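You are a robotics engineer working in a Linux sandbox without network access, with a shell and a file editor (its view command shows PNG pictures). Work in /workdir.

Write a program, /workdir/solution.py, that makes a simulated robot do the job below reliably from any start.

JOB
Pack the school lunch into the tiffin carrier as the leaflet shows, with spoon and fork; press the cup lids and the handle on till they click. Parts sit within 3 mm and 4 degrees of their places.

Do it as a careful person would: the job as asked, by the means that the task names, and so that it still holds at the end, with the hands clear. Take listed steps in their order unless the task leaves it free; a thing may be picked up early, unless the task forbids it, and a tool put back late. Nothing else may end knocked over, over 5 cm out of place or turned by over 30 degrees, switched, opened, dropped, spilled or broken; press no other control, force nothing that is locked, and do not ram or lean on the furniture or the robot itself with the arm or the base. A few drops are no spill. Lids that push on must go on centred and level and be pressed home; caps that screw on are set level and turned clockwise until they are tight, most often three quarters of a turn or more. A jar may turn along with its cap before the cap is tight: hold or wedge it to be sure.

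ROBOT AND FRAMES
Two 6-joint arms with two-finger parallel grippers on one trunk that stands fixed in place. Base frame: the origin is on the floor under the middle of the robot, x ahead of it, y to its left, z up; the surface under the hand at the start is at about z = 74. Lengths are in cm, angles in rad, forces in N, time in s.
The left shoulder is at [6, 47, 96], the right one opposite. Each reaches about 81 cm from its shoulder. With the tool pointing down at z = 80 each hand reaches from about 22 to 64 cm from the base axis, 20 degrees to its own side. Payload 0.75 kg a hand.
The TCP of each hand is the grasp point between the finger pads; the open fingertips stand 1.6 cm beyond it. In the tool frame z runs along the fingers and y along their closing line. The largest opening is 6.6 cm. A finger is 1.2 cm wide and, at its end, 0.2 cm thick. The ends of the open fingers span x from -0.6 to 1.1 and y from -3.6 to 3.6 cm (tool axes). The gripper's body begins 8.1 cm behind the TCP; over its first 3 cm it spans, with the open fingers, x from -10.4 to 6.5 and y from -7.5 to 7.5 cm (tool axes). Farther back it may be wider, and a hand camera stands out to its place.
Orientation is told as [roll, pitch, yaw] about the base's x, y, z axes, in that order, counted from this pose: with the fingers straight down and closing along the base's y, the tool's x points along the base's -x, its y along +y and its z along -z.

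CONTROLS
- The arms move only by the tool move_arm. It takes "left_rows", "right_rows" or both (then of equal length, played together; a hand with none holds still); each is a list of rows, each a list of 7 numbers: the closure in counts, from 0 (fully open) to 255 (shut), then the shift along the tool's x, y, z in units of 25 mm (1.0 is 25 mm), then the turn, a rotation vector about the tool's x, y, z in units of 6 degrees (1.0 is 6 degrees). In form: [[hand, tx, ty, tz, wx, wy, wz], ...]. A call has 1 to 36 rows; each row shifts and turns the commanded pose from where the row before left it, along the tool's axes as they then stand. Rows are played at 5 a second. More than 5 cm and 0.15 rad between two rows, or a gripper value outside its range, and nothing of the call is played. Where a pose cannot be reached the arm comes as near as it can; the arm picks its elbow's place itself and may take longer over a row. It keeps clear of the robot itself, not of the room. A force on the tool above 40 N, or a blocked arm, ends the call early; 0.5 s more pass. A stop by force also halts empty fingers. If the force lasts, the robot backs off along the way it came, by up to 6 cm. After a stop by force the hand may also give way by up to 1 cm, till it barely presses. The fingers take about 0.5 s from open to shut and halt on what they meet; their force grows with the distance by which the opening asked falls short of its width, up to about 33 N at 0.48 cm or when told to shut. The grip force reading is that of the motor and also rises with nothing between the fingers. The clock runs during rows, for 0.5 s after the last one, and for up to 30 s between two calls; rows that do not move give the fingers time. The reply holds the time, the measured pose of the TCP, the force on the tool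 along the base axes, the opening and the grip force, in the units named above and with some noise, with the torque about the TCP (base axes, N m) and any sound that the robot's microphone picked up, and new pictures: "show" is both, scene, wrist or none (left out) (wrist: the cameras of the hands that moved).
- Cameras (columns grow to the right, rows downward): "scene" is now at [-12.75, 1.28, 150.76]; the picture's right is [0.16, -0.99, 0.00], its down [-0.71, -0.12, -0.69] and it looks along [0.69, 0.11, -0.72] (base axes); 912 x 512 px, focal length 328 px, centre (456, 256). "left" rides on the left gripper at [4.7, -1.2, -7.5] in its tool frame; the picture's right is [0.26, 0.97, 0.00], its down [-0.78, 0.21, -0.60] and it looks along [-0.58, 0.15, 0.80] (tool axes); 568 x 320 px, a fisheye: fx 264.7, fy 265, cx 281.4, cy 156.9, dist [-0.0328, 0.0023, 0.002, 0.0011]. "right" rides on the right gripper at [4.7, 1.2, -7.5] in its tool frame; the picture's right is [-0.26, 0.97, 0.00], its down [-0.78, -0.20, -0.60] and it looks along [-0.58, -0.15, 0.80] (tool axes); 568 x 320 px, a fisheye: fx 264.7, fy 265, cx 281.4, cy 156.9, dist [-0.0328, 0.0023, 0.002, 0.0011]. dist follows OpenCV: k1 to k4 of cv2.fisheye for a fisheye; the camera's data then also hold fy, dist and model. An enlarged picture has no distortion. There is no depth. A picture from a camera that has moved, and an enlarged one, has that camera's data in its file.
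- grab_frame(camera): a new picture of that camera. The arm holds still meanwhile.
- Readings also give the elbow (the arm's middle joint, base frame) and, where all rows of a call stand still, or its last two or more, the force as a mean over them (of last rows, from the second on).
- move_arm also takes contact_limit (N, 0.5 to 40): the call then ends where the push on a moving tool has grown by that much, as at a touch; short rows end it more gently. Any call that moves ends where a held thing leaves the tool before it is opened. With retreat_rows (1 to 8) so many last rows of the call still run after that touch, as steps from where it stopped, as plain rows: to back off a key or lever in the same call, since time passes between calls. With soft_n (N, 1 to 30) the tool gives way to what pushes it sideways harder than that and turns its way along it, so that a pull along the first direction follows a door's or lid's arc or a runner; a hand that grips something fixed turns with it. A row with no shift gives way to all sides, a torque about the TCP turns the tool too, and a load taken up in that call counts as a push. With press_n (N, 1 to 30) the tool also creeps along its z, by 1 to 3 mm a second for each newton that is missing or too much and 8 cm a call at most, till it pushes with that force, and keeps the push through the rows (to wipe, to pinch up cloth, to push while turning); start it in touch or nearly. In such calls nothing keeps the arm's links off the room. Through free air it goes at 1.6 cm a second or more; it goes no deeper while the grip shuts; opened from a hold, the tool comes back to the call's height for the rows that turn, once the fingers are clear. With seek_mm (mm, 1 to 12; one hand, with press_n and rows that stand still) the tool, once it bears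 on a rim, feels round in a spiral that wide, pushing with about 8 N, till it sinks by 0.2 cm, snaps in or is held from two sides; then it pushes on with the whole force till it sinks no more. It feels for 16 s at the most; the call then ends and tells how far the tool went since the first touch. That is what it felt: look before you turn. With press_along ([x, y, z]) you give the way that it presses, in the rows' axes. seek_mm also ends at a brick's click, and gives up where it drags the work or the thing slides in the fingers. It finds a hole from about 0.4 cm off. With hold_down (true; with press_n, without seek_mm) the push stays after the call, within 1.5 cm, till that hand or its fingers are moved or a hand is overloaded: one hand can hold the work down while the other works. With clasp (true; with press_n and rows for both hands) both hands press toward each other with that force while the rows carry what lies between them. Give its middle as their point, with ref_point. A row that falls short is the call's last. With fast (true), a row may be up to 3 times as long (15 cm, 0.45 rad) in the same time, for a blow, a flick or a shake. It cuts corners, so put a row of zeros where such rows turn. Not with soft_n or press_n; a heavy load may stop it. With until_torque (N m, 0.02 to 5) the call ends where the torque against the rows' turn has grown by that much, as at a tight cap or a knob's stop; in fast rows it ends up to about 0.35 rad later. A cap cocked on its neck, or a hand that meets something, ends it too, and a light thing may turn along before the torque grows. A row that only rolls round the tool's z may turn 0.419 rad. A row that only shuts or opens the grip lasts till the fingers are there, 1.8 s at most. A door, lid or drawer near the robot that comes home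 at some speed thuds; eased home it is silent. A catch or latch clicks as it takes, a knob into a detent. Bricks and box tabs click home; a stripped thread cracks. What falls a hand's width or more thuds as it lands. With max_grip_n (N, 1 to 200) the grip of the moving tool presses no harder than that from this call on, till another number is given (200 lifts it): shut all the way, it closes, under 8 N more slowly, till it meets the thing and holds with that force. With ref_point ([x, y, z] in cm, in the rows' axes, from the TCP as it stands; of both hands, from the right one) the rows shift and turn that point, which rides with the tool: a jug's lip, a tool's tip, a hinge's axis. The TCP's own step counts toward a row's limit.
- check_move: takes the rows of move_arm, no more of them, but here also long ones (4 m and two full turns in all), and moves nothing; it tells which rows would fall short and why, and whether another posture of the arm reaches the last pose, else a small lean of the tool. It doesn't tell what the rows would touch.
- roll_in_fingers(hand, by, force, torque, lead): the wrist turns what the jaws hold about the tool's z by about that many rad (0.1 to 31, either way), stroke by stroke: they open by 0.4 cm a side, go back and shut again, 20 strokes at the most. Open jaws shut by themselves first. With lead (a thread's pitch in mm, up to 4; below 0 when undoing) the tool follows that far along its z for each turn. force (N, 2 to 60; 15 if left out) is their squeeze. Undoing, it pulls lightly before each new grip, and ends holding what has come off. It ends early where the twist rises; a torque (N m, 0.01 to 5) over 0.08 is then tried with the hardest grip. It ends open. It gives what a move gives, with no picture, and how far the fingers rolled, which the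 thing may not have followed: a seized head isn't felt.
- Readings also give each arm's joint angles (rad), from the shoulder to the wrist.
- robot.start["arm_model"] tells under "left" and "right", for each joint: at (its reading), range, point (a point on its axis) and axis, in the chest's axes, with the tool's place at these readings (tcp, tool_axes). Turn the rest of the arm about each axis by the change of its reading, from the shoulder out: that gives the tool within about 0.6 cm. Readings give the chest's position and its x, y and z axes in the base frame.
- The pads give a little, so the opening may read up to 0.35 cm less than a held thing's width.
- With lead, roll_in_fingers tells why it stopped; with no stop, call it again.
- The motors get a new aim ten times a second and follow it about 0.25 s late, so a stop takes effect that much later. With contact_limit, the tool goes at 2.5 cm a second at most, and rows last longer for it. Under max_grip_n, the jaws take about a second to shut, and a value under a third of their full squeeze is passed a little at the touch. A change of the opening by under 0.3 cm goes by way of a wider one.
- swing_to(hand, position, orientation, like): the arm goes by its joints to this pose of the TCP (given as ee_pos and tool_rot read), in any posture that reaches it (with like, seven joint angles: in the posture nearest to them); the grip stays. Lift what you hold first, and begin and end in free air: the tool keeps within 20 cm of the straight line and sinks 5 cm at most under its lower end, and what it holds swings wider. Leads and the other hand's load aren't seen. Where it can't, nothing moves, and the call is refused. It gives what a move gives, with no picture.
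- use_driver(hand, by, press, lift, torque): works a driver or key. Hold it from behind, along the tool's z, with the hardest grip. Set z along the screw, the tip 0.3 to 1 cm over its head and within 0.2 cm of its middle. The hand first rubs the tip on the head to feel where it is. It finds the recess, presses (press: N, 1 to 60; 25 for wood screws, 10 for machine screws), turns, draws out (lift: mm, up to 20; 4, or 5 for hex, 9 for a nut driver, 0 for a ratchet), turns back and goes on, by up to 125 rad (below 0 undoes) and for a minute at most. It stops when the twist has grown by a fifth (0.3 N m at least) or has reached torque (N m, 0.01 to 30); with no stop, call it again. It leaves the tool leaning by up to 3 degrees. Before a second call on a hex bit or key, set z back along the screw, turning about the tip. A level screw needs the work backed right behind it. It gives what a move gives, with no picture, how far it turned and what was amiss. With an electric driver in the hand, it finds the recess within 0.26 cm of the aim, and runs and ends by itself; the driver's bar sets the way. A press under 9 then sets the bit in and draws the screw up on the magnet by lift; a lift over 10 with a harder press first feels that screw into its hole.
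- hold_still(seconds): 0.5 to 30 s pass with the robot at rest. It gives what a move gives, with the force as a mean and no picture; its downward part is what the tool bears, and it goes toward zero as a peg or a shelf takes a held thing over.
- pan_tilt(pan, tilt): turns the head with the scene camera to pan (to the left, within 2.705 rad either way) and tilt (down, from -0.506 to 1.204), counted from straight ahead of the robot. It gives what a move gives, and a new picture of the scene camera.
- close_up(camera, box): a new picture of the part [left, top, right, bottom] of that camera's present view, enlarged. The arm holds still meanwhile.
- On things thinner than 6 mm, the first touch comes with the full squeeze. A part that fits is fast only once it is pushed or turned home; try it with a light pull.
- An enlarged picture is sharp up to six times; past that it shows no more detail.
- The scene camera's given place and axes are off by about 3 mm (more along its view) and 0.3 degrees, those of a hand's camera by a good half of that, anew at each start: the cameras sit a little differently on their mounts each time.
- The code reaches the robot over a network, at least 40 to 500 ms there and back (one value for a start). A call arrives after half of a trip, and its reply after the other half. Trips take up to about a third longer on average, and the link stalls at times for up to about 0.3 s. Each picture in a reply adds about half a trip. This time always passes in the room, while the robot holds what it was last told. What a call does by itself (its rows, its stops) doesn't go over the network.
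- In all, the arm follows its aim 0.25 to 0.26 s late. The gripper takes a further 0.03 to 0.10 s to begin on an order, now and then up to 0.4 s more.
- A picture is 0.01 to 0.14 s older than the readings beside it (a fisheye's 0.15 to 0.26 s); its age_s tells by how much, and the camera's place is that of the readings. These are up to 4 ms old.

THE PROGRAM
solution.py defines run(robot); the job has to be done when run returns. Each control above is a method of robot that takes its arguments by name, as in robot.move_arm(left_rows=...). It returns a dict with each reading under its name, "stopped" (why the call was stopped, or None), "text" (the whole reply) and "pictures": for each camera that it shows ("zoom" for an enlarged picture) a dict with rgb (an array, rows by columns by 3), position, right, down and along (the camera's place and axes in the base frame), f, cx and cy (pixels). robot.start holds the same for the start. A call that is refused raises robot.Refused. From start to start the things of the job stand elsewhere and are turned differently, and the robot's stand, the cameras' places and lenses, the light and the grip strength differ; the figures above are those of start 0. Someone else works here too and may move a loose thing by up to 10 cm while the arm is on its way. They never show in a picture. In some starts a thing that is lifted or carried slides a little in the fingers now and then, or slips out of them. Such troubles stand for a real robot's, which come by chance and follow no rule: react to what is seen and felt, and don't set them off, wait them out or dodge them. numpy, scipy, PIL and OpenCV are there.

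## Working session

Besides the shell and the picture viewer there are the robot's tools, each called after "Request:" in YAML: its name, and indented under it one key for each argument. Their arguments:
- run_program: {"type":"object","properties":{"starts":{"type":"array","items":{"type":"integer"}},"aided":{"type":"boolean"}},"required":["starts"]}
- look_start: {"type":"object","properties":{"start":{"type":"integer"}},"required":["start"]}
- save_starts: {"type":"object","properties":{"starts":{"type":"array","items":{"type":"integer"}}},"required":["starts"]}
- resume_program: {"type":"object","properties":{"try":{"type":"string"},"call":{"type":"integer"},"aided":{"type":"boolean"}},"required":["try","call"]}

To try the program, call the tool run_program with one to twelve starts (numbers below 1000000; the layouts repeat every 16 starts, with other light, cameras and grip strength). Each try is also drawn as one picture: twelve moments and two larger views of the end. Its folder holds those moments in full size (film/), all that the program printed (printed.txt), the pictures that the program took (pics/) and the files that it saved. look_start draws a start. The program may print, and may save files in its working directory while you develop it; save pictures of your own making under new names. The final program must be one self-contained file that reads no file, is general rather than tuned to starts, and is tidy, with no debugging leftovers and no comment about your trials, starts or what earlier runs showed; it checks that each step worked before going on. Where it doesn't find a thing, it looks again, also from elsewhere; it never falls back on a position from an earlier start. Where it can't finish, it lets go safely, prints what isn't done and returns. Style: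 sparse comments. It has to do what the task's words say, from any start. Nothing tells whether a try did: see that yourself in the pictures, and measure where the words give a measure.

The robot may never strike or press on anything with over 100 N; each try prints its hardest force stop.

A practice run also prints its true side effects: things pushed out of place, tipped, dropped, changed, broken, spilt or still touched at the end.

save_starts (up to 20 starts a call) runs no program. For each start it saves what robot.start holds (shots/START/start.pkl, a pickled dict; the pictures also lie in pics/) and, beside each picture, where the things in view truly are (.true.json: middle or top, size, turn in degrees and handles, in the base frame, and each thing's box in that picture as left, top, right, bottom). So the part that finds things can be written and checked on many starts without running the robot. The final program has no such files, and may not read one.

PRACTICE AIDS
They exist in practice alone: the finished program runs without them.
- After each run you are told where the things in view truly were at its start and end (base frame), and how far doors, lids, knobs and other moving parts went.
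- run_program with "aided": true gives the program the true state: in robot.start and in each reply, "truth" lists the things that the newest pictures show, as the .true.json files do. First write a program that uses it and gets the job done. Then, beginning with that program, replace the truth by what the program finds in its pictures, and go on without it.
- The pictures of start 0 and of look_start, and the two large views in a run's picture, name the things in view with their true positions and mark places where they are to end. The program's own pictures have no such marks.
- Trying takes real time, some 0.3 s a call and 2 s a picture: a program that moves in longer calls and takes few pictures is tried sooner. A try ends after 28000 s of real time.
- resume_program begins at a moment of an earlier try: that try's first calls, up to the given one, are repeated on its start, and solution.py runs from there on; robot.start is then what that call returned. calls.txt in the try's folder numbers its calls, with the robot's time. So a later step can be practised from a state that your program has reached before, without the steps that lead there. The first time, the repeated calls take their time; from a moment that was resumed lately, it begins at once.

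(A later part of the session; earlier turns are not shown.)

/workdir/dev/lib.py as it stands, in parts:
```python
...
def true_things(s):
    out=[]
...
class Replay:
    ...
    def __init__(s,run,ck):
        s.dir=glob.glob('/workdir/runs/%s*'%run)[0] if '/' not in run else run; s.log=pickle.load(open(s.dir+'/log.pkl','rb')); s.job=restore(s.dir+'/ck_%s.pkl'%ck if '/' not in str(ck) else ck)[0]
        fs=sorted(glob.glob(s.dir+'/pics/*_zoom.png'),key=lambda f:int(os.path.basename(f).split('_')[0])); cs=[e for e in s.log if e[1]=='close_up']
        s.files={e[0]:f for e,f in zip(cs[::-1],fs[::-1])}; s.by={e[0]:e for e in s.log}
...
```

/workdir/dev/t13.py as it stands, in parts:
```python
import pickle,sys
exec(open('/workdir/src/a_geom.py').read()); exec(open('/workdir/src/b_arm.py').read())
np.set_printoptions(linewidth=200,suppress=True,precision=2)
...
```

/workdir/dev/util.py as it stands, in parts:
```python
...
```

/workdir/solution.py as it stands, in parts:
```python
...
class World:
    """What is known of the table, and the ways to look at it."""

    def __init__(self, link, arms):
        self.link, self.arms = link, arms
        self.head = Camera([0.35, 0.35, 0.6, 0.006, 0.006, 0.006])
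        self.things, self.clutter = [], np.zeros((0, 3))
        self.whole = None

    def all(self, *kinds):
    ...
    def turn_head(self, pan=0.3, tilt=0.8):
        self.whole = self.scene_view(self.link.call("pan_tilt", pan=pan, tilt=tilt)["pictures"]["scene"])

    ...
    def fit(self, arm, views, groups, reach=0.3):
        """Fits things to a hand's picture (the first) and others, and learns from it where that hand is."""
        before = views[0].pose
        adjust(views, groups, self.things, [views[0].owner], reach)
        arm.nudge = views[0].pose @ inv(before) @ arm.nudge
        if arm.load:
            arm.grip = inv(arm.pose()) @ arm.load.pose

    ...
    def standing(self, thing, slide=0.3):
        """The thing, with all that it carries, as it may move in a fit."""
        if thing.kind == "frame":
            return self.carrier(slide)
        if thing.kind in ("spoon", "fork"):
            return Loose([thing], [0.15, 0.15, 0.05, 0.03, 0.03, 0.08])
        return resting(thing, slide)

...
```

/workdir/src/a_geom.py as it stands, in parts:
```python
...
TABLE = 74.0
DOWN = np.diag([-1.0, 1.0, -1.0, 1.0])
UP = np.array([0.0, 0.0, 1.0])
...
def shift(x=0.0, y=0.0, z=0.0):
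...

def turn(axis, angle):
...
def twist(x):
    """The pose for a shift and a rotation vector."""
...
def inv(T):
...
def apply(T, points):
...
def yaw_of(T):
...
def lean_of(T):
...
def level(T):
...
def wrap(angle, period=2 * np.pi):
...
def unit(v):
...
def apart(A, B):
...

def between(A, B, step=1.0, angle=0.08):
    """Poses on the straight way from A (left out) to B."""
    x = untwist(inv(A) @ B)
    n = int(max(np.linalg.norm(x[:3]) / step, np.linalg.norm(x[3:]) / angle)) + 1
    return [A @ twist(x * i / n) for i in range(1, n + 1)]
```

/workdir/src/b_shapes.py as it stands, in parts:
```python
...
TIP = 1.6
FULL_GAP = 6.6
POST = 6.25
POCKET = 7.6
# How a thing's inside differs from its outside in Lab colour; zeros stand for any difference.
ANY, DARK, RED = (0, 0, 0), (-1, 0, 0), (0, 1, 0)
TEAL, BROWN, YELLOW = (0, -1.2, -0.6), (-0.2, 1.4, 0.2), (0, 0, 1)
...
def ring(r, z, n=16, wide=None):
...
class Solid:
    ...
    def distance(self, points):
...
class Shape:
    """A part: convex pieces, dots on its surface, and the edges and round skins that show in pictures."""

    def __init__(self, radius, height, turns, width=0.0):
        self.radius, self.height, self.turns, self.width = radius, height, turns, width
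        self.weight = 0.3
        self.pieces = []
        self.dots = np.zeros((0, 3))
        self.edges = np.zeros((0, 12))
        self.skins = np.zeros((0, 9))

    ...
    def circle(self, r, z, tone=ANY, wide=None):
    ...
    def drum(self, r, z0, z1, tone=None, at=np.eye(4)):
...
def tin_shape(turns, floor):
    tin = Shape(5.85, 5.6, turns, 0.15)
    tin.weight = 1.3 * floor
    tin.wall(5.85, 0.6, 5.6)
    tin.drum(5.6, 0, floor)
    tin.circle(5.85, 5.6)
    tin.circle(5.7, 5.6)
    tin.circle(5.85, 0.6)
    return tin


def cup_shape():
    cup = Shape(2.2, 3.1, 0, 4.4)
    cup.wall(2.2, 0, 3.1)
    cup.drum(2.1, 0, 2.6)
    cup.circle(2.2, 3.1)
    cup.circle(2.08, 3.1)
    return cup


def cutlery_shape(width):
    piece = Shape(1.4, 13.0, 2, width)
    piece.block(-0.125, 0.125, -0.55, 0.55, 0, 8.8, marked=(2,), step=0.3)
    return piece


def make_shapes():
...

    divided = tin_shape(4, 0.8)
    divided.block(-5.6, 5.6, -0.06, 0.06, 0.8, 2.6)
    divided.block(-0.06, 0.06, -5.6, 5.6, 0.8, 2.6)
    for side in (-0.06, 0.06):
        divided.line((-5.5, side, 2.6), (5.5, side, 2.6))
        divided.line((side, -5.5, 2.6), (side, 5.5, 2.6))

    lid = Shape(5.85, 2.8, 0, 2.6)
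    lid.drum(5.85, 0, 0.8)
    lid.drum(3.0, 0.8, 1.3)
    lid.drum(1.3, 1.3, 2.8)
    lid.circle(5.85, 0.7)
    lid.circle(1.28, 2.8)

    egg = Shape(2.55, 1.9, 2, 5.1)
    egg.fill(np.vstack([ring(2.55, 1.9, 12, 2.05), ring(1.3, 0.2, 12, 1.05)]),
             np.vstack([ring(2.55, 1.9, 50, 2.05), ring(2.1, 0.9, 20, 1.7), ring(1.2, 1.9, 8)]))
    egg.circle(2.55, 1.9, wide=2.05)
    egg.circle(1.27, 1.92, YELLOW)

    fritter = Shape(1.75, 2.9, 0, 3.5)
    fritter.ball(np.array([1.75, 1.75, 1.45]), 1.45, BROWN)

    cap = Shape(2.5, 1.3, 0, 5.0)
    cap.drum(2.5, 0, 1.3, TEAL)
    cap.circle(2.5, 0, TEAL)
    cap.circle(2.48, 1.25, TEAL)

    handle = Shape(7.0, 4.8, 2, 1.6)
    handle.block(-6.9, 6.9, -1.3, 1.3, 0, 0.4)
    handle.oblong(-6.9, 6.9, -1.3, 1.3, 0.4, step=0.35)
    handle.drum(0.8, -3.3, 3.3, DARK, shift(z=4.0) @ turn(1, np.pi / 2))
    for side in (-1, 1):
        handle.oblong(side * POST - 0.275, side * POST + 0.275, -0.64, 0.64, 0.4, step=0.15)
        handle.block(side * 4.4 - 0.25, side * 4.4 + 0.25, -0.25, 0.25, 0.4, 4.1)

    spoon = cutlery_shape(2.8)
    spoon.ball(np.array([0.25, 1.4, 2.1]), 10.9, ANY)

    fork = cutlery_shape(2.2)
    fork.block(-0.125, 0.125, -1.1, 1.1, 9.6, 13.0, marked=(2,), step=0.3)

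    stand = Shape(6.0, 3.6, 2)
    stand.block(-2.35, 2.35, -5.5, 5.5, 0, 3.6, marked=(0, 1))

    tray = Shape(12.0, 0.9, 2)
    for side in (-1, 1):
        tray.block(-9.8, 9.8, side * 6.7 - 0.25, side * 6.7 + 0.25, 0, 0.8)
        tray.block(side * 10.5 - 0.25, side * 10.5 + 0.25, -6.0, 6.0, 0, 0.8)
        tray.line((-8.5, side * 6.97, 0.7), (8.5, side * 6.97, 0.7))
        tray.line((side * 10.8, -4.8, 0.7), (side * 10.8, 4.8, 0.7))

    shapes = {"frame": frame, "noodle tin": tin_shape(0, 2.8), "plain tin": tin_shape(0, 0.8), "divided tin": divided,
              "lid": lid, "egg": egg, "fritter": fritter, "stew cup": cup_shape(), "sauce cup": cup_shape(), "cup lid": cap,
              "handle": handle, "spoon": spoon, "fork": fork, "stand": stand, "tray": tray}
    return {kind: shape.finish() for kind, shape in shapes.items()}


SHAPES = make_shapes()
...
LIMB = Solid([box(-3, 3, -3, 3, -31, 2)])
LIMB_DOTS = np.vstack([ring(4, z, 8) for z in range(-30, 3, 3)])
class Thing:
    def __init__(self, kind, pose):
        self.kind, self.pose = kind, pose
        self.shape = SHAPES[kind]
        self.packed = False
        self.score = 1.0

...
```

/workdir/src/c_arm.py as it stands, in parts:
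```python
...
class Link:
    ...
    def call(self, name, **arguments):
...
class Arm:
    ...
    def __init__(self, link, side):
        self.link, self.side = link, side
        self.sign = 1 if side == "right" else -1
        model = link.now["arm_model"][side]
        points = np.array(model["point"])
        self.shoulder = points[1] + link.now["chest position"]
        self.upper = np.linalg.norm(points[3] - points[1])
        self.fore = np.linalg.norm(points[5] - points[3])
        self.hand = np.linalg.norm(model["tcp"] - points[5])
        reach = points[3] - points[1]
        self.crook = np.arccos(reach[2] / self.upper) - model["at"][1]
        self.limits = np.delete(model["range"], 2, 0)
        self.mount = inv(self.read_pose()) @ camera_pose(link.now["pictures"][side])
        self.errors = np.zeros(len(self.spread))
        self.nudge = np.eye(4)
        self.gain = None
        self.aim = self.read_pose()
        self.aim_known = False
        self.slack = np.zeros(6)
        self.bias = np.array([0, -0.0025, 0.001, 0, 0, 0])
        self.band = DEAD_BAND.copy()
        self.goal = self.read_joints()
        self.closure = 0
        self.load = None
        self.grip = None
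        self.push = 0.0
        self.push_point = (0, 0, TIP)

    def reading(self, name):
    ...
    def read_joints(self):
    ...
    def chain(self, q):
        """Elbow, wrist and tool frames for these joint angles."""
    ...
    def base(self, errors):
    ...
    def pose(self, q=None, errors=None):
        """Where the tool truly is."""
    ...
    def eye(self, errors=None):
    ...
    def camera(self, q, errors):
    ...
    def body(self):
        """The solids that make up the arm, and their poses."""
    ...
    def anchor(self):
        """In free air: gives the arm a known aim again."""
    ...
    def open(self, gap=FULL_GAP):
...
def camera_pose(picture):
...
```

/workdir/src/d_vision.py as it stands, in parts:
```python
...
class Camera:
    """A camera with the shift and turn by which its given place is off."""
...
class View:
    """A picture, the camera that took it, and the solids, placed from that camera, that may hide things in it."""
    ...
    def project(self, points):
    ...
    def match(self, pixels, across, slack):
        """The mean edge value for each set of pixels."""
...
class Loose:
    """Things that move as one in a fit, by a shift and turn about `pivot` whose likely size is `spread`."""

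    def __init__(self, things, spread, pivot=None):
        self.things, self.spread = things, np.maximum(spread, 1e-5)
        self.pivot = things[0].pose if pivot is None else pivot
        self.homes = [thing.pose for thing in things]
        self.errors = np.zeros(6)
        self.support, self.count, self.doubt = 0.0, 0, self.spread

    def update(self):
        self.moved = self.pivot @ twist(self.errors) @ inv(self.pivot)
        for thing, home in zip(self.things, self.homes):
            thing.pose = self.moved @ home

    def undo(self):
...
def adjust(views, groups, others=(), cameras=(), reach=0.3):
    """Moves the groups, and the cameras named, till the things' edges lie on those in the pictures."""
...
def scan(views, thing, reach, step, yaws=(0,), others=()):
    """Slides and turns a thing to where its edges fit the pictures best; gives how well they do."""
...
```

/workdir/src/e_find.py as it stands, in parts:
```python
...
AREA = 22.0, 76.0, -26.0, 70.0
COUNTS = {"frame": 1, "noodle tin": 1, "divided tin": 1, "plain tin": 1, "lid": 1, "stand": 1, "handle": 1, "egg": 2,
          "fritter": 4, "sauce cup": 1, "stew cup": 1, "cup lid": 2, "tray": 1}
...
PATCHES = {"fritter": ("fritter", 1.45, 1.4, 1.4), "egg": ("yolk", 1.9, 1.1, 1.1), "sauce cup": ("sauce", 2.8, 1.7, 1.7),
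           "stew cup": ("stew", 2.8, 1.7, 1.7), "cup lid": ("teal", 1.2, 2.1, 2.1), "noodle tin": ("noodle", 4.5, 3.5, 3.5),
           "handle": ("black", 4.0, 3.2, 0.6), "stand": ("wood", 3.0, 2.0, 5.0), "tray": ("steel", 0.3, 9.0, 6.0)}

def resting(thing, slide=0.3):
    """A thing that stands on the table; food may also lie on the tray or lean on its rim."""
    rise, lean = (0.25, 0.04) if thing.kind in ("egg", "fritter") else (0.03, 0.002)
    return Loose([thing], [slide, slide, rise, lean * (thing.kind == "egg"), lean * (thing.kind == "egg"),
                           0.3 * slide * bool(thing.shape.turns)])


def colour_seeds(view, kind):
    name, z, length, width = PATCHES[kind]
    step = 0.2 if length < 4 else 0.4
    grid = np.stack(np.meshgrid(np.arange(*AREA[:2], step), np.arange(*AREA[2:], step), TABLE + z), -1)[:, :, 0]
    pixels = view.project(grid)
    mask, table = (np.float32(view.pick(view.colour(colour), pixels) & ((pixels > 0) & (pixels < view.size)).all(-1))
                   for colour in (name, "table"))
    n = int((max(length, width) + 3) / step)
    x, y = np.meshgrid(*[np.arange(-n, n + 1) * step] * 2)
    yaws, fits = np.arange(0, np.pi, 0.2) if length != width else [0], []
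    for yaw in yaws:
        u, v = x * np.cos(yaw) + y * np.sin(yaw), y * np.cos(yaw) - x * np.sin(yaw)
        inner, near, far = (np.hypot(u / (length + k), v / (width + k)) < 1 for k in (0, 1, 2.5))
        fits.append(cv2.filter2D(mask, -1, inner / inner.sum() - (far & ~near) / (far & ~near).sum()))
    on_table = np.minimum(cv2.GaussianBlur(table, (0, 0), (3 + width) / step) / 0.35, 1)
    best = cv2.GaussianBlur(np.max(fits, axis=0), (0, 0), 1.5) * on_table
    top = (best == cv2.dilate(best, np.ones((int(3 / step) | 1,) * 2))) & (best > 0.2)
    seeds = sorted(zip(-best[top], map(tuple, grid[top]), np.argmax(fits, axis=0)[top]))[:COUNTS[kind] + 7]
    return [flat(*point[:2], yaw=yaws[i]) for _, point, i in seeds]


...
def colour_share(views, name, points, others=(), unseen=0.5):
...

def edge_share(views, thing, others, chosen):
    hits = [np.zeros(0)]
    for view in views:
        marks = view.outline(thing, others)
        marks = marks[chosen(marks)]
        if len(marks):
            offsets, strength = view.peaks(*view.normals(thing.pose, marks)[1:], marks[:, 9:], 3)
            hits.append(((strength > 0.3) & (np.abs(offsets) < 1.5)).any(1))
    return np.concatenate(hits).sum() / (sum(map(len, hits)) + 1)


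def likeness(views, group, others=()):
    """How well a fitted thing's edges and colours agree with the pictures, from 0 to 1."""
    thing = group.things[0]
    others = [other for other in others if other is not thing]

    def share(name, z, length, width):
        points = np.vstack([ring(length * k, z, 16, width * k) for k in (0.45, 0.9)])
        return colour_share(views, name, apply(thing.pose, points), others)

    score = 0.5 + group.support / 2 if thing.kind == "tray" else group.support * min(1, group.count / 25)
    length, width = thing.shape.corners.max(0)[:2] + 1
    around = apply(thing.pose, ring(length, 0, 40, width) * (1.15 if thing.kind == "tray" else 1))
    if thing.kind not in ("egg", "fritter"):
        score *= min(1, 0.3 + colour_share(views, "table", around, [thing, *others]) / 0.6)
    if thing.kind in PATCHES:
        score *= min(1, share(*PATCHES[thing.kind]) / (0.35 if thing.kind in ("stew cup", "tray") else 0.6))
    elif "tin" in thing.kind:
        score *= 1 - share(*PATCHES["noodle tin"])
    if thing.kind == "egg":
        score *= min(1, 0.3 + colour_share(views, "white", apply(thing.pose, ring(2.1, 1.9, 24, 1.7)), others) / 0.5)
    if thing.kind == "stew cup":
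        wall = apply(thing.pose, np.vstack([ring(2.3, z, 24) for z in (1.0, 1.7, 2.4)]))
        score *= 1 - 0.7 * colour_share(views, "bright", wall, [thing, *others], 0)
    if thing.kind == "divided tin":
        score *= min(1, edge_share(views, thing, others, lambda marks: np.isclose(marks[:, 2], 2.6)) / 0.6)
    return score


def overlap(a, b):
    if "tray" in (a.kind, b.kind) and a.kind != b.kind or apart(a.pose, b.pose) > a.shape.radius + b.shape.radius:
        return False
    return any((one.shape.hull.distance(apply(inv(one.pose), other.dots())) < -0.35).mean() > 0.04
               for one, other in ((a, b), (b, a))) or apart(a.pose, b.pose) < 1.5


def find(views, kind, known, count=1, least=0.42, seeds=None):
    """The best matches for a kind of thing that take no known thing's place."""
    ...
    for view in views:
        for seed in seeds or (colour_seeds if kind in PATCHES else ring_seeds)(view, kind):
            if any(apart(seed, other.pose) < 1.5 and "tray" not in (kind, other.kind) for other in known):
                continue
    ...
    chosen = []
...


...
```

View /workdir/runs/014_start3/film.png

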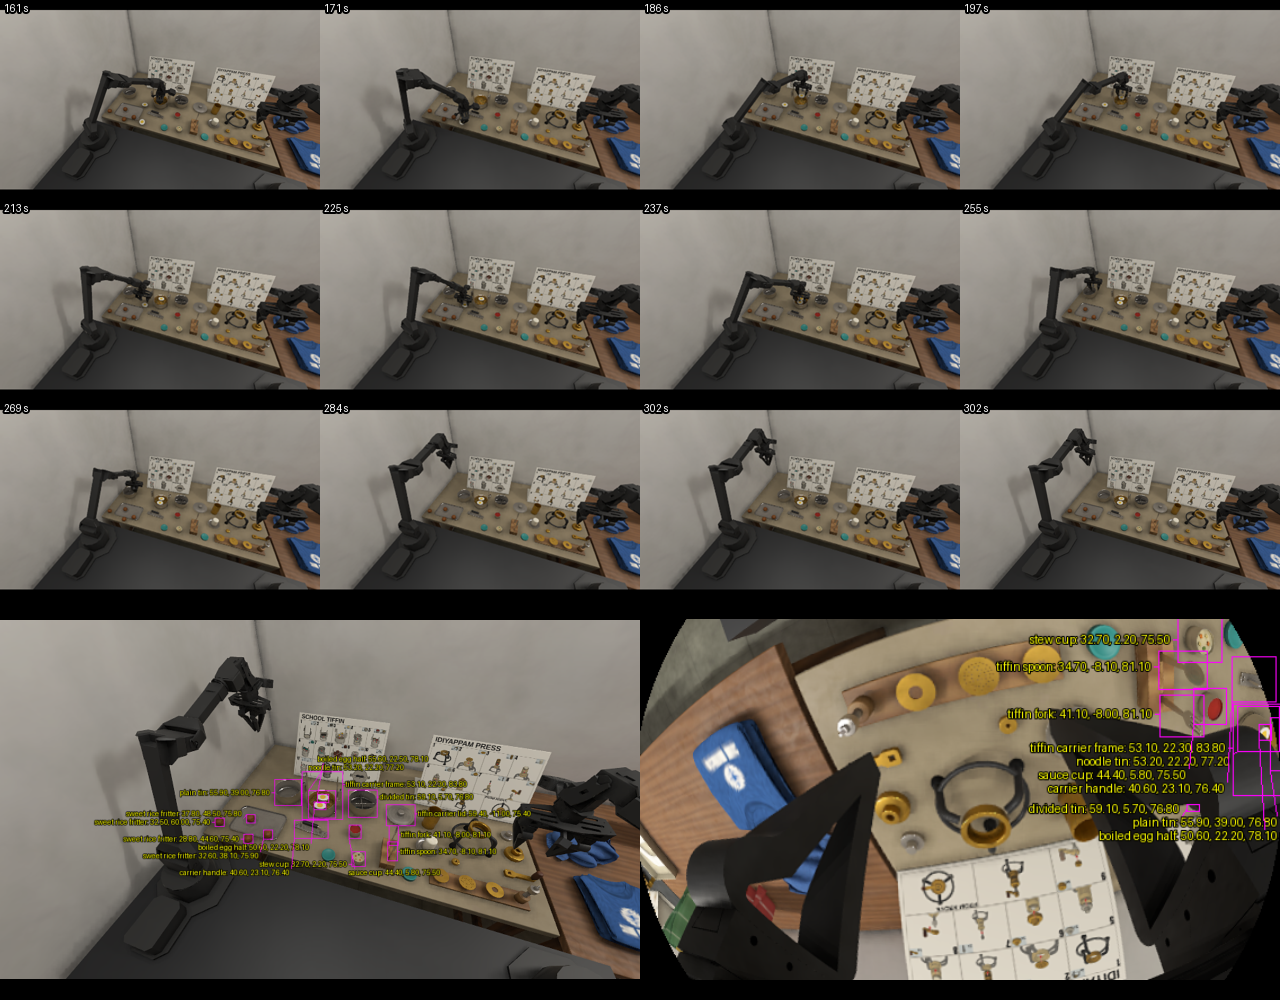

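```bash
cd /workdir
cat /tmp/d1.txt /tmp/d2.txt | sed -e 's/noo [^|]*| //; s/pla [^|]*| //; s/cup -0.4\/-0.2 l8 | //g; s/fri -1.[01]\/-0.9 l15 d1.0 | //g' | tail -13; python3 - <<'E'
import sys; sys.path.insert(0,'/workdir/dev')
from lib import *
for s in range(16):
    T=true_things(s); print(s,' '.join('%s(%.0f,%.0f,%.0f)'%(t.kind[:3],*t.pose[:2,3],np.degrees(yaw_of(t.pose))) for t in T if t.kind in('frame','spoon','fork','handle','lid','egg')))
E
```

```text
0 50s egg -0.6/-0.5 l6 w5.1 | egg -0.6/-0.4 l14 d0.3 w5.1 | sau -0.4/-0.3 l21 | ste -0.4/-0.4 l8 | div -0.3/-0.0 l30 | fri -1.1/-0.9 l22 d1.0 | fri -1.1/-0.9 l22 d1.0 | lidR -0.0/-0.0 l0 | han -0.1/-0.1 l0 | spo -0.4/-0.1 l30 w2.8 | for -2.1/-1.1 l45 d1.2 w0.2
1 41s egg -0.6/-0.5 l6 w5.1 | egg -0.5/-0.4 l10 w5.1 | sau -0.5/-0.3 l21 | ste -0.4/-0.4 l8 | div -0.3/-0.0 l30 | lidR -0.0/-0.0 l0 | hanR -0.1/-0.1 l0 | spo -0.3/-0.1 l15 w2.8 | for -0.5/-0.3 l30 w2.2
2 53s egg -0.5/-0.5 l6 w5.1 | egg -0.5/-0.4 l10 w5.1 | sau -0.4/-0.3 l21 | ste -0.4/-0.4 l8 | div -0.2/-0.0 l15 | friR -1.1/-0.9 l15 d1.0 | lidR -0.0/-0.0 l0 | han -0.4/-0.1 l40 | spo -0.4/-0.1 l30 w2.8 | forR -0.4/-0.3 l15 w2.2
3 48s egg -0.5/-0.5 l6 w5.1 | egg -0.6/-0.4 l10 w5.1 | sau -0.4/-0.3 l21 | ste -0.4/-0.4 l8 | div -0.3/-0.0 l30 | lidR -0.0/-0.0 l0 | han -0.5/-0.1 l40 | spo -0.4/-0.1 l15 w2.8 | for -0.6/-0.3 l30 w2.2
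4 55s egg -0.6/-0.5 l6 w5.1 | egg -0.5/-0.4 l10 w5.1 | sau -0.5/-0.3 l17 | ste -0.4/-0.4 l8 | div -0.3/-0.1 l30 | lidR -0.0/-0.0 l0 | han -0.1/-0.1 l0 | spo -0.3/-0.1 l15 w2.8 | for -0.6/-0.3 l30 w2.2
8 53s egg -0.6/-0.4 l10 w5.1 | egg -0.5/-0.4 l10 w5.1 | sauR -0.6/-0.3 l17 | ste -0.4/-0.4 l8 | div -0.3/-0.1 l30 | fri -1.0/-0.8 l22 d1.0 | lidR -0.1/-0.0 l0 | han -0.1/-0.0 l0 | spo -0.4/-0.1 l30 w2.8 | for -0.6/-0.3 l30 w2.2
9 38s egg NONE | egg -0.5/-0.4 l10 w5.1 | sauR -0.5/-0.3 l21 | ste -0.4/-0.4 l8 | div -0.3/-0.0 l30 | fri -1.2/-1.1 l8 d1.4 | lidR -0.1/-0.1 l0 | han -0.2/-0.1 l15 | spo -0.3/-0.1 l15 w2.8 | for -0.7/-0.3 l30 w2.2
10 55s eggR -0.6/-0.5 l6 w5.1 | egg -0.6/-0.4 l10 w5.1 | sauR -0.5/-0.3 l21 | ste -0.5/-0.4 l8 | div -0.2/-0.0 l15 | lidR -0.0/-0.0 l0 | han -0.1/-0.1 l0 | spo -0.3/-0.1 l15 w2.8 | for -0.6/-0.3 l30 w2.2
11 45s egg NONE | eggR -0.5/-0.4 l10 w5.1 | sauR -0.5/-0.3 l21 | ste -0.5/-0.4 l8 | div -0.4/-0.1 l30 | fri -1.0/-0.9 l22 d1.0 | fri -1.2/-1.0 l22 d1.0 | fri -1.3/-1.2 l8 d1.4 | lidR -0.2/-0.0 l15 | han -0.3/-0.1 l30 | spo -0.4/-0.1 l30 w2.8 | for -1.5/-1.1 l45 d1.2 w0.2
12 56s egg -0.5/-0.5 l6 w5.1 | egg -0.5/-0.4 l10 w5.1 | sau -0.4/-0.3 l21 | ste -0.4/-0.4 l8 | div -0.3/-0.0 l30 | lidR -0.0/-0.0 l0 | han -0.5/-0.1 l40 | spo -0.4/-0.1 l30 w2.8 | for -0.5/-0.3 l30 w2.2
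0 fra(53,22,-90) lid(52,-9,86) egg(42,47,-154) egg(42,39,56) spo(31,-9,-105) for(37,-11,-105) han(34,23,-90)
1 fra(53,22,-90) lid(58,-11,94) egg(32,29,-40) egg(42,31,130) spo(32,-7,-99) for(38,-8,-99) han(62,22,81)
2 fra(53,22,-90) lid(59,-10,102) egg(34,38,-90) egg(36,49,-148) spo(35,-12,-88) for(41,-12,-88) han(42,22,-100)
3 fra(53,22,-90) lid(59,-11,88) egg(30,30,-145) egg(47,35,-93) spo(35,-8,-89) for(41,-8,-89) han(41,23,85)
4 fra(53,22,-90) lid(50,-10,91) egg(49,39,88) egg(30,27,-84) spo(34,-8,-72) for(40,-6,-72) han(37,25,73)
5 fra(58,27,175) lid(53,-4,95) egg(36,58,-5) egg(39,51,98) spo(36,-2,-104) for(42,-4,-104) han(43,31,-63)
6 fra(54,23,-88) lid(52,-9,90) egg(41,10,167) egg(37,38,-179) spo(34,-8,-90) for(41,-8,-90) han(40,23,-84)
7 fra(54,23,-89) lid(61,-11,89) egg(34,49,-99) egg(33,32,-26) spo(31,-10,-89) for(37,-10,-89) han(44,22,-85)
8 fra(51,22,6) lid(53,-9,89) egg(38,27,108) egg(36,37,130) spo(36,-8,-91) for(42,-8,-91) han(34,19,-9)
9 fra(56,23,-89) lid(60,-10,91) egg(32,59,-87) egg(41,38,-90) spo(34,-6,-102) for(41,-8,-102) han(42,20,86)
10 fra(54,23,-91) lid(54,-10,92) egg(32,62,62) egg(39,60,174) spo(34,-6,-91) for(41,-6,-91) han(42,14,-114)
11 fra(58,23,-92) lid(63,-11,94) egg(37,17,-161) egg(70,21,-76) spo(37,-7,-95) for(44,-7,-95) han(44,20,90)
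12 fra(53,22,-90) lid(58,-11,91) egg(35,41,-105) egg(41,38,-90) spo(34,-11,-69) for(40,-9,-69) han(41,22,-81)
13 fra(52,22,1) lid(60,-11,84) egg(37,60,47) egg(39,45,-180) spo(36,-5,-107) for(42,-7,-107) han(36,24,-81)
14 fra(53,22,-90) lid(52,-8,81) egg(36,60,-9) egg(34,45,-73) spo(33,-7,-94) for(40,-7,-94) han(32,25,78)
15 fra(53,22,-90) lid(56,-10,94) egg(31,25,145) egg(41,40,-87) spo(35,-7,-68) for(41,-4,-68) han(40,25,-73)
```

```bash
cd /workdir && cp -r src /tmp/src_v1 && cat > src/g_plan.py <<'E'


# ---------------------------------------------------------------- planning

NO = -np.inf
CRUISE = 6.5
AROUND = tuple(range(0, 360, 10))
LEVERS = np.array([55, 55, 42, 14, 21, 12])
RANDOM = np.random.default_rng(0)


class Grip(NamedTuple):
    """How a kind of thing is pinched: where, how deep, from which sides, and with what force and play of the fingers."""
    z: float
    depth: float
    widths: tuple
    leans: tuple
    force: float = 200
    loose: float = 0.8
    angles: tuple = AROUND
    out: float = 0.0
    cost: float = 0.0


RIM = [Grip(4.6, 1.0, (0.3, 0.3), (0, 15, 30, 45), out=out) for out in (5.78, -5.78)]
CUP = [Grip(2.65, 0.55, (4.4, 4.4), (0, 8, 13, 17, 21, 25, 40), 12, 0.35)]
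STEEP = 0, 15, 30, 45, 55, 65, 75
GRIPS = {"noodle tin": RIM, "plain tin": RIM, "divided tin": RIM, "stew cup": CUP, "sauce cup": CUP,
         "egg": [Grip(1.75, 0.45, (5.1, 4.1), (0, 6, 10, 14, 18, 25, 35, 41, 45, 50), 7, 0.4, (0, 90, 180, 270)),
                 Grip(1.6, 0.45, (5.1, 4.1), (0, 25, 45, 55, 62), 7, 0.4, tuple(range(0, 360, 15)), cost=0.9)],
         "cup lid": [Grip(0.95, 0.4, (5.0, 5.0), (0, 8, 14, 20, 30, 40), 12, 0.4)],
         "closed cup": [Grip(3.4, 0.4, (5.0, 5.0), (0, 8, 14, 20, 30), 12, 0.4)],
         "fritter": [Grip(1.45, 0.25, (3.5, 3.5), (0, 8, 15, 22, 30, 40, 50), 7, 0.35),
                     Grip(2.1, 0.2, (3.4, 3.4), (0, 8, 15, 22), 5, 0.35, cost=2.0)],
         "lid": [Grip(2.2, 0.45, (2.6, 2.6), (0, 15, 30, 40, 50))],
         "handle": [Grip(4.0, 0.8, (1.6, 1.6), (0, 15, 30, 40), angles=(0, 180))],
         "spoon": [Grip(10.9, 0.7, (0.5, 2.8), STEEP, angles=(0, 180)),
                   Grip(11.6, 0.8, (0.5, 2.8), STEEP, loose=0.6, angles=(90, 270), cost=0.2)],
         "fork": [Grip(10.9, 0.7, (0.25, 2.2), STEEP, angles=(0, 180)),
                  Grip(11.9, 0.7, (0.25, 2.2), STEEP, loose=0.6, angles=(90, 270), cost=0.2)]}


class Hold:
    """One way to pinch a thing: the tool's pose in the thing's frame, and the gap of the fingers on it and before it."""
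    back = 3.2

    def __init__(self, grip, lean, angle, play):
        lean, angle = np.radians([lean, angle])
        self.grip = grip
        self.tool = turn(2, angle) @ shift(0, grip.out, grip.z) @ turn(1, lean) @ DOWN @ shift(-0.3, 0, grip.depth - TIP)
        self.width = np.hypot(grip.widths[0] * np.sin(angle), grip.widths[1] * np.cos(angle))
        self.wide = min(FULL_GAP, self.width + play)

    def approach(self, pose):
        """The tool's poses on the way to a thing: aloft, just before it, and on it."""
        near = pose @ self.tool @ shift(z=-self.back)
        return [shift(z=max(0, TABLE + CRUISE + TIP - near[2, 3])) @ near, near, pose @ self.tool]


class Space:
    """What an arm has to keep clear of."""

    def __init__(self, world, arm, ignore=()):
        self.arm = arm
        world.loads()
        dots = [thing.dots() for thing in world.things if thing is not arm.load and thing not in ignore]
        for other in world.arms:
            if other is not arm:
                dots += [apply(pose, LIMB_DOTS if solid is LIMB else solid.corners) for solid, pose in other.body()]
        self.dots = np.vstack([world.clutter, *dots]).astype(np.float32)
        self.tall = self.dots[self.dots[:, 2] > TABLE + 8]

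    def room(self, q, gap):
        """How far the arm keeps from everything, less an allowance that grows behind the fingertips."""
        arm, solid = self.arm, self.arm.solid(gap)
        _, wrist, T = (arm.base(arm.errors) @ frame for frame in arm.chain(q + arm.errors[:6]))
        corners = apply(T, solid.corners)
        rooms = [3.0, (corners[:, 2] - TABLE - 0.02 * (TIP - solid.corners[:, 2])).min(),
                 np.maximum(corners[:, 0] - 19, corners[:, 2] - 100).min()]
        local = apply(inv(T), self.dots)
        local = local[(np.abs(local - [-2.4, 0, -10]) < [12, 11, 14.6]).all(1)]
        if len(local):
            rooms.append((solid.distance(local) - 0.02 * np.maximum(TIP - local[:, 2], 0)).min())
        if len(self.tall) and wrist[2, 3] < 114:
            rooms.append(LIMB.distance(apply(inv(wrist), self.tall)).min() - 1)
        return min(rooms)

    def load_room(self, T):
        shape = self.arm.load.shape
        pose = T @ self.arm.grip
        local = apply(inv(pose), self.dots)
        local = local[(np.abs(local - UP * shape.height / 2) < [shape.radius + 3, shape.radius + 3, shape.height / 2 + 3]).all(1)]
        return shape.hull.distance(local).min() if len(local) else 3.0

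    def ease(self, stops):
        """A mark for a string of tool poses and gaps: 0 at best, NO if one is out of reach or touches."""
        joints = [self.arm.joints(T) for T, _ in stops]
        if any(q is None for q in joints) or np.abs(np.diff(joints, axis=0)).max() > 1.0:
            return NO
        room = 1.0
        for q, (_, gap) in zip(joints, stops):
            room = min(room, self.room(q, gap))
            if room < 0.03:
                return NO
        strain = max(0.6 * max(0, 0.6 + self.arm.crook - q[2]) + max(0, 0.55 - q[4]) + 0.05 * abs(q[3]) + 0.02 * abs(q[5])
                     for q in joints)
        return 0.136 - 0.15 / (room + 0.1) - strain

    def upright(self, q):
        """Joint angles with the same wrist, at which a load that may spill stands upright."""
        arm = self.arm
        if not arm.load or arm.load.kind in ("spoon", "fork", "handle", "fritter"):
            return q
        wrist = arm.pose(q) @ shift(z=-arm.hand)
        up = (wrist @ arm.grip)[:3, 2]
        excess = max(0, np.arccos(np.clip(up[2], -1, 1)) - max(0.12, lean_of(arm.load.pose)))
        wrist[:3, :3] = cv2.Rodrigues(unit(np.cross(up, UP)) * excess)[0] @ wrist[:3, :3]
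        return arm.joints(wrist @ shift(z=arm.hand), 0.2)

    def route(self, goal, gap, margin):
        """A free path of joint angles to the goal, and the room at each of its points; None if none is found."""
        arm, start = self.arm, self.arm.read_joints()

        def measure(q):
            T = arm.pose(q)
            room, low = self.room(q, gap), apply(T, (0, 0, TIP))[2]
            if arm.load:
                room, low = min(room, self.load_room(T)), apply(T @ arm.grip, arm.load.shape.corners)[:, 2].min()
            return T[:3, 3], room, low

        ends = [measure(start), measure(goal)]

        def walk(a, b):
            """As much of the direct way as is free."""
            way = []
            for share in np.linspace(0, 1, int(np.abs((b - a) * LEVERS).max() / 1.3) + 2)[1:]:
                q = b if share == 1 else self.upright(a + (b - a) * share)
                if q is None or np.abs(q - (way[-1][0] if way else a)).max() > 0.3:
                    return way, False
                place, room, low = measure(q)
                near = [end for end in ends if np.linalg.norm(place - end[0]) < 12]
                if (room < min([margin] + [end[1] - 0.25 * abs(end[1]) - 0.02 for end in near])
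                        or low < min([TABLE + CRUISE] + [end[2] for end in near]) - 0.6):
                    return way, False
                way.append((q, room))
            return way, True

        trees = [[[start]], [[goal]]]
        corners = [start, goal] if walk(start, goal)[1] else None
        for tries in range(400):
            if corners:
                break
            scatter = min(1, 0.3 + tries / 60) * np.array([0.25, 0.35, 0.35, 0.5, 0.35, 0.6])
            aim = self.upright(start + (goal - start) * RANDOM.random() + scatter * (RANDOM.normal(size=6) - [0, 0.6, 0, 0, 0, 0]))
            branches = []
            for tree in trees if tries % 2 else trees[::-1]:
                if aim is None or arm.joints(arm.pose(aim)) is None:
                    break
                branch = min(tree, key=lambda branch: np.linalg.norm((branch[-1] - aim) * LEVERS))
                way, whole = walk(branch[-1], aim)
                if not way:
                    break
                aim = way[-1][0] if whole else way[len(way) * 2 // 3][0]
                tree.append(branch + [aim])
                branches.append(tree[-1])
            else:
                if whole:
                    out, back = branches if tries % 2 else branches[::-1]
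                    corners = out + back[-2::-1]
        if not corners:
            return None
        path, at = [], 0
        while at < len(corners) - 1:
            for to in range(len(corners) - 1, at, -1):
                way, whole = walk(corners[at], corners[to])
                if whole:
                    break
            path += way + [(corners[to], 1.0)] * (not whole)
            at = to
        return [q for q, _ in path], np.array([room for _, room in path])


class Entry(NamedTuple):
    """How a part gets to its place: from how high and how far aside, how deep it is guided, how far it may fall."""
    rise: float
    side: float = 0.0
    guide: float = 0.0
    drops: tuple = (0,)


class Place:
    """Where a kind of thing is to stand: on the table, or on the thing that `anchor` gives."""

    def __init__(self, kind, offset, anchor=None, entry=Entry(CRUISE)):
        self.kind, self.offset, self.anchor, self.entry = kind, offset, anchor, entry
        self.thing = None
        self.filled = False
        self.tries = 0

    @property
    def pose(self):
        return level(self.anchor().pose) @ self.offset if self.anchor else self.offset

    def error(self, thing):
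        """How far the thing's middle is aside and above its place, and how far it leans and is turned."""
        T, shape = inv(self.pose) @ thing.pose, thing.shape
        middle = apply(T, UP * shape.height / 2) - UP * shape.height / 2
        return np.hypot(*middle[:2]), middle[2], lean_of(T), abs(wrap(yaw_of(T), 2 * np.pi / shape.turns)) if shape.turns else 0

    def way(self, yaw, side, drop):
        """The thing's poses on the way in."""
        over = self.pose @ shift(z=self.entry.rise)
        poses = [over @ shift(y=side)] * bool(side) + [over, self.pose @ shift(z=drop)]
        return [pose @ turn(2, yaw) for pose in poses]

    def best(self, space, hold):
        """The best mark, and the yaw, side and drop that give it."""
        best, turns = (NO, None), SHAPES[self.kind].turns or len(AROUND)
        loose = hold.width + hold.grip.loose
        for drop, i, side in itertools.product(self.entry.drops, range(turns), {self.entry.side, -self.entry.side}):
            if -0.6 * drop > best[0]:
                way = 2 * np.pi * i / turns, side, drop
                tools = [pose @ hold.tool for pose in self.way(*way)]
                stops = [(tools[-1], loose), (tools[-1] @ shift(z=-hold.back), loose),
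                         ((tools[-1] + tools[-2]) / 2, hold.width), *((T, hold.width) for T in tools[-2::-1])]
                best = max(best, (space.ease(stops) - 0.6 * drop, way), key=first)
        return best


def first(items):
    return items[0]


def choose_hold(space, thing, place=None, pose=None, lift=CRUISE, marks=None):
    """The best mark, and the hold that gives it, for taking a thing from `pose` to a place."""
    pose, marks = thing.pose if pose is None else pose, {} if marks is None else marks
    options = [(0.007 * lean + grip.cost + 0.5 * (play < 1), sign * lean, play, grip) for grip in GRIPS[thing.kind]
               for lean in grip.leans for sign in ((1, -1) if lean else (1,)) for play in (1.8, 0.55)]
    best = NO, None
    for cost, lean, play, grip in sorted(options):
        if -cost <= best[0]:
            break
        picks = []
        for angle in grip.angles:
            hold = Hold(grip, lean, angle, play)
            stops = [(T, hold.wide) for T in hold.approach(pose)[::-1]] + [(shift(z=lift) @ pose @ hold.tool, hold.width)]
            picks.append((space.ease(stops), angle, hold))
        for mark, angle, hold in sorted(picks, key=first, reverse=True):
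            if mark - cost <= best[0]:
                break
            key = grip, lean, angle % (360 // thing.shape.turns) if thing.shape.turns else 0
            if key not in marks:
                marks[key] = place.best(space, hold)[0] if place else 0
            best = max(best, (mark - cost + marks[key], hold), key=first)
    return best
E
cat > src/f_world.py <<'E'


# ---------------------------------------------------------------- the table

MIDDLE = np.array([47.0, 21.0, TABLE + 3])
SLOT = 3.2
CUTLERY = "spoon", "fork"
TINS = "noodle tin", "plain tin", "divided tin"
SEEN = 25


class World:
    """What is known of the table, and the ways to look at it."""

    def __init__(self, link, arms):
        self.link, self.arms = link, arms
        self.head = Camera([0.35, 0.35, 0.6, 0.006, 0.006, 0.006])
        self.things, self.clutter = [], np.zeros((0, 3))
        self.whole = None

    def all(self, *kinds):
        return [thing for thing in self.things if thing.kind in kinds]

    def frame(self):
        return self.all("frame")[0]

    def loads(self):
        for arm in self.arms:
            if arm.load:
                arm.load.pose = arm.pose() @ arm.grip
        return [arm.load for arm in self.arms if arm.load]

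    def riders(self, thing):
        """What stands in the frame, or in the cutlery stand."""
        reach = {"frame": POCKET + 0.5, "stand": SLOT + 1}.get(thing.kind, 0)
        return [other for other in self.things if other is not thing and apart(other.pose, thing.pose) < reach
                and other.pose[2, 3] > TABLE + 0.25 and other not in self.loads()]

    def scene_view(self, picture):
        view = View(picture, self.head, camera_pose(picture))
        view.blockers = [(solid, inv(view.pose) @ pose) for arm in self.arms for solid, pose in arm.body()]
        return view

    def turn_head(self, pan=0.3, tilt=0.8):
        self.whole = self.scene_view(self.link.call("pan_tilt", pan=pan, tilt=tilt)["pictures"]["scene"])

    def scene(self, focus=MIDDLE, zoom=2.2):
        half = self.whole.size / 2 / zoom
        middle = np.clip(self.whole.project(focus), half, self.whole.size - half)
        corners = [int(v) for v in np.r_[middle - half, middle + half]]
        return self.scene_view(self.link.call("close_up", camera="scene", box=corners)["pictures"]["zoom"])

    def hand(self, arm, calibrated=True):
        picture = self.link.call("close_up", camera=arm.side, box=[70, 20, 500, 30])["pictures"]["zoom"]
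        q, fingers = arm.read_joints(), [(arm.solid(pieces=3), inv(arm.eye()))]
        if calibrated:
            return View(picture, Camera([0.1] * 3 + [0.003] * 3, arm.gain), arm.camera(q, arm.errors), fingers)
        return View(picture, arm, q, fingers)

    def close_views(self, arm, thing):
        return [self.hand(arm), self.scene(apply(thing.pose, UP * thing.shape.height / 2), 5)]

    def fit(self, arm, views, groups, reach=0.3):
        """Fits things to a hand's picture (the first) and others, and learns from it where that hand is."""
        before = views[0].pose
        adjust(views, groups, self.things, [views[0].owner], reach)
        arm.nudge = views[0].pose @ inv(before) @ arm.nudge
        if arm.load:
            arm.grip = inv(arm.pose()) @ arm.load.pose

    def standing(self, thing, slide=0.3):
        """The thing, with all that it carries, as it may move in a fit."""
        if thing.kind == "frame":
            riders = self.riders(thing)
            stack = [rider for rider in riders if rider.packed and rider.kind in (*TINS, "lid")]
            return Loose([thing, *stack], [slide, slide, 0, 0, 0, 0.15 * slide], riders=[r for r in riders if r not in stack])
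        if thing.kind in CUTLERY and lean_of(thing.pose) < 1:
            return Loose([thing], [0.15, 0.15, 0.05, 0.03, 0.03, 0.08])
        return resting(thing, slide)

    def survey(self, views):
        """Looks for the things that are not known yet."""
        for kind, count in COUNTS.items():
            if self.lacking(kind):
                self.things += find(views, kind, self.things, self.lacking(kind), 0.38)
        if self.all("stand") and not self.all(*CUTLERY):
            self.things += [Thing(kind, pose) for kind, pose in zip(CUTLERY, self.slots())]

    def lacking(self, kind):
        return COUNTS.get(kind, 1) - len(self.all(kind)) - len(self.all("closed cup")) * (kind == "cup lid") - sum(
            thing.was == kind for thing in self.all("closed cup"))

    def slots(self):
        return [self.all("stand")[0].pose @ shift(0, side * SLOT, 0.6) for side in (-1, 1)]

    def sort_cutlery(self, views):
        """Tells which slot of the stand holds the spoon and which the fork."""
        self.things = [thing for thing in self.things if thing.kind not in CUTLERY]
        choices = []
        for slots in (self.slots(), self.slots()[::-1]):
            pair = [Thing(kind, pose) for kind, pose in zip(CUTLERY, slots)]
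            groups = [self.standing(piece) for piece in pair]
            adjust(views, groups, self.things, reach=0.5)
            choices.append((sum(group.support for group in groups), pair))
        self.things += max(choices, key=first)[1]

    def refresh(self, arm, views):
        """Fits all things that stand about anew, and looks for those that are gone; tells whether any has moved."""
        carried = self.loads() + self.riders(self.frame())
        groups = [self.standing(thing) for thing in self.things if thing not in carried]
        self.fit(arm, views, groups)
        gone = []
        for group in groups:
            thing = group.things[0]
            if group.count >= SEEN and likeness(views, group, self.things) > 0.33:
                thing.lost = False
            else:
                group.undo()
                if group.count >= SEEN and thing.kind not in CUTLERY and not thing.lost:
                    thing.lost = True
                    gone.append((thing, thing.pose))
        return any([self.find_again(thing, views) and apart(thing.pose, was) > 0.5 for thing, was in gone])

    def open_tin(self):
        tins = [tin for tin in self.all(*TINS, "lid") if tin.packed]
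        top = max(tins, key=lambda tin: tin.pose[2, 3], default=None)
        return top if top and top.kind != "lid" else None

    def find_again(self, thing, views):
        """Looks for a lost thing on the table and in the open tin."""
        riders, home, tin = self.riders(thing), thing.pose, self.open_tin()
        known = [other for other in self.things if not other.lost and other is not thing and other not in riders]
        if thing.kind == "frame" and riders:
            scan(views, thing, 12, 0.4, np.arange(-0.8, 0.81, 0.05), riders)
            matches = [Thing("frame", thing.pose)]
        else:
            matches = [match for match in find(views, thing.kind, known, 3, 0.45) if apart(match.pose, home) < 20 or match.score > 0.7]
            if tin and thing.shape.radius < 3 and apart(home, tin.pose) < 16:
                spots = [spot for spot in itertools.product(np.arange(-3.75, 4, 1.5), repeat=2) if np.hypot(*spot) < 4.5]
                seeds = [tin.pose @ shift(*spot, tin.shape.floor + rise) for spot in spots for rise in (0, 1.5, 3.0)]
                matches += find(views, thing.kind, known, 1, 0.45, [seed for seed in seeds if patch_share(views, thing.kind, seed, known) > 0.2])
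        if not matches:
            return False
        found = max(matches, key=lambda match: match.score).pose
        if thing.shape.turns and lean_of(found) < 0.5:
            step = 2 * np.pi / thing.shape.turns
            found = found @ turn(2, step * round(wrap(yaw_of(home) - yaw_of(found)) / step))
        thing.pose, thing.lost = found, False
        for rider in riders:
            rider.pose = found @ inv(home) @ rider.pose
        return True
E
python3 - <<'E'
p='/workdir/src/a_geom.py'; s=open(p).read()
s=s.replace('''def between(A''','''def first(items):
    return items[0]


def between(A''')
open(p,'w').write(s)
p='/workdir/src/g_plan.py'; s=open(p).read()
s=s.replace('''def first(items):
    return items[0]


''','')
open(p,'w').write(s)

p='/workdir/src/b_shapes.py'; s=open(p).read()
s=s.replace('''    def __init__(self, radius, height, turns, width=0.0):
        self.radius, self.height, self.turns, self.width = radius, height, turns, width
        self.weight = 0.3''','''    def __init__(self, radius, height, turns, weight=0.3, floor=0.0):
        self.radius, self.height, self.turns, self.weight, self.floor = radius, height, turns, weight, floor''')
s=s.replace('''    tin = Shape(5.85, 5.6, turns, 0.15)
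    tin.weight = 1.3 * floor
''','''    tin = Shape(5.85, 5.6, turns, 1.3 * floor, floor)
''')
s=s.replace("Shape(2.2, 3.1, 0, 4.4)","Shape(2.2, 3.1, 0)").replace("def cutlery_shape(width):","def cutlery_shape():").replace("Shape(1.4, 13.0, 2, width)","Shape(1.4, 13.0, 2)")
s=s.replace("cutlery_shape(2.8)","cutlery_shape()").replace("cutlery_shape(2.2)","cutlery_shape()").replace("Shape(5.85, 2.8, 0, 2.6)","Shape(5.85, 2.8, 0, 0.8)")
s=s.replace("Shape(2.55, 1.9, 2, 5.1)","Shape(2.55, 1.9, 2)").replace("Shape(1.75, 2.9, 0, 3.5)","Shape(1.75, 2.9, 0)").replace("Shape(7.0, 4.8, 2, 1.6)","Shape(7.0, 4.8, 2)")
s=s.replace('''    cap = Shape(2.5, 1.3, 0, 5.0)
    cap.drum(2.5, 0, 1.3, TEAL)
    cap.circle(2.5, 0, TEAL)
    cap.circle(2.48, 1.25, TEAL)

''','''    closed = cap_shape(CAP_SEAT)
    closed.drum(2.2, 0, CAP_SEAT)

''')
s=s.replace('''def cutlery_shape():''','''def cap_shape(z):
    cap = Shape(2.5, z + 1.3, 0)
    cap.drum(2.5, z, z + 1.3, TEAL)
    cap.circle(2.5, z, TEAL)
    cap.circle(2.48, z + 1.25, TEAL)
    return cap


def cutlery_shape():''')
s=s.replace('''"sauce cup": cup_shape(), "cup lid": cap,
              "handle"''','''"sauce cup": cup_shape(),
              "cup lid": cap_shape(0), "closed cup": closed, "handle"''')
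s=s.replace("POCKET = 7.6\n","POCKET = 7.6\nCAP_SEAT = 2.45\n")
s=s.replace('''        self.packed = False
''','''        self.packed = self.lost = False
        self.was = None
''')
open(p,'w').write(s)

p='/workdir/src/d_vision.py'; s=open(p).read()
s=s.replace('''    def __init__(self, things, spread, pivot=None):
        self.things, self.spread = things, np.maximum(spread, 1e-5)
        self.pivot = things[0].pose if pivot is None else pivot
        self.homes = [thing.pose for thing in things]
''','''    def __init__(self, things, spread, pivot=None, riders=()):
        self.things, self.spread = things, np.maximum(spread, 1e-5)
        self.pivot = things[0].pose if pivot is None else pivot
        self.homes = {thing: thing.pose for thing in (*things, *riders)}
''')
s=s.replace('''        self.moved = self.pivot @ twist(self.errors) @ inv(self.pivot)
        for thing, home in zip(self.things, self.homes):
            thing.pose = self.moved @ home
''','''        moved = self.pivot @ twist(self.errors) @ inv(self.pivot)
        for thing, home in self.homes.items():
            thing.pose = moved @ home
''')
open(p,'w').write(s)

p='/workdir/src/e_find.py'; s=open(p).read()
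s=s.replace('''"cup lid": ("teal", 1.2, 2.1, 2.1), "noodle tin": ("noodle", 4.5, 3.5, 3.5),
           "handle": ("black", 4.0, 3.2, 0.6), "stand"''','''"cup lid": ("teal", 1.2, 2.1, 2.1), "closed cup": ("teal", 3.7, 2.1, 2.1),
           "noodle tin": ("noodle", 4.5, 3.5, 3.5), "handle": ("black", 4.0, 3.2, 0.6),
           "stand"''')
s=s.replace('''    rise, lean = (0.25, 0.04) if thing.kind in ("egg", "fritter") else (0.03, 0.002)
    return Loose([thing], [slide, slide, rise, lean * (thing.kind == "egg"), lean * (thing.kind == "egg"),
                           0.3 * slide * bool(thing.shape.turns)])
''','''    rise = 0.25 if thing.kind in ("egg", "fritter") or thing.pose[2, 3] > TABLE + 1 else 0.03
    lean = 0.04 * (thing.kind == "egg")
    return Loose([thing], [slide, slide, rise, lean, lean, 0.3 * slide * bool(thing.shape.turns)], shift(*thing.pose[:3, 3]))
''')
s=s.replace('''    top = (best == cv2.dilate''','''    best[grid[..., 0] > AREA[1] - 2 * max(0, width - 2.5)] = 0
    top = (best == cv2.dilate''')
s=s.replace('''def edge_share(''','''def patch_share(views, kind, pose, others):
    name, z, length, width = PATCHES[kind]
    return colour_share(views, name, apply(pose, np.vstack([ring(length * k, z, 16, width * k) for k in (0.45, 0.9)])), others)


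def edge_share(''')
s=s.replace('''
    def share(name, z, length, width):
        points = np.vstack([ring(length * k, z, 16, width * k) for k in (0.45, 0.9)])
        return colour_share(views, name, apply(thing.pose, points), others)

''','')
s=s.replace("share(*PATCHES[thing.kind]) /","patch_share(views, thing.kind, thing.pose, others) /").replace('''share(*PATCHES["noodle tin"])''','''patch_share(views, "noodle tin", thing.pose, others)''')
s=s.replace('''    if thing.kind not in ("egg", "fritter"):
        score *=''','''    if thing.kind not in ("egg", "fritter") and thing.pose[2, 3] < TABLE + 0.3:
        score *=''')
s=s.replace('''    if "tray" in (a.kind, b.kind) and a.kind != b.kind or apart(a.pose, b.pose) > a.shape.radius + b.shape.radius:
        return False
''','''    if "tray" in (a.kind, b.kind) and a.kind != b.kind or apart(a.pose, b.pose) > a.shape.radius + b.shape.radius:
        return False
    if a.pose[2, 3] > TABLE + 2 and (b.shape.radius > 5 or abs(a.pose[2, 3] - b.pose[2, 3]) > 1):
        return False
''')
s=s.replace('''        for seed in seeds or (colour_seeds if kind in PATCHES else ring_seeds)(view, kind):
            if any(apart(seed, other.pose) < 1.5 and "tray" not in (kind, other.kind) for other in known):''','''        for seed in (colour_seeds if kind in PATCHES else ring_seeds)(view, kind) if seeds is None else seeds:
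            if any(np.linalg.norm((seed - other.pose)[:3, 3]) < 1.5 and "tray" not in (kind, other.kind) for other in known):''')
open(p,'w').write(s)

p='/workdir/src/c_arm.py'; s=open(p).read()
s=s.replace('''        self.grip = None
''','''        self.grip = None
        self.hold = None
        self.way_out = []
''')
open(p,'w').write(s)
E
```

```text
(no output)
```

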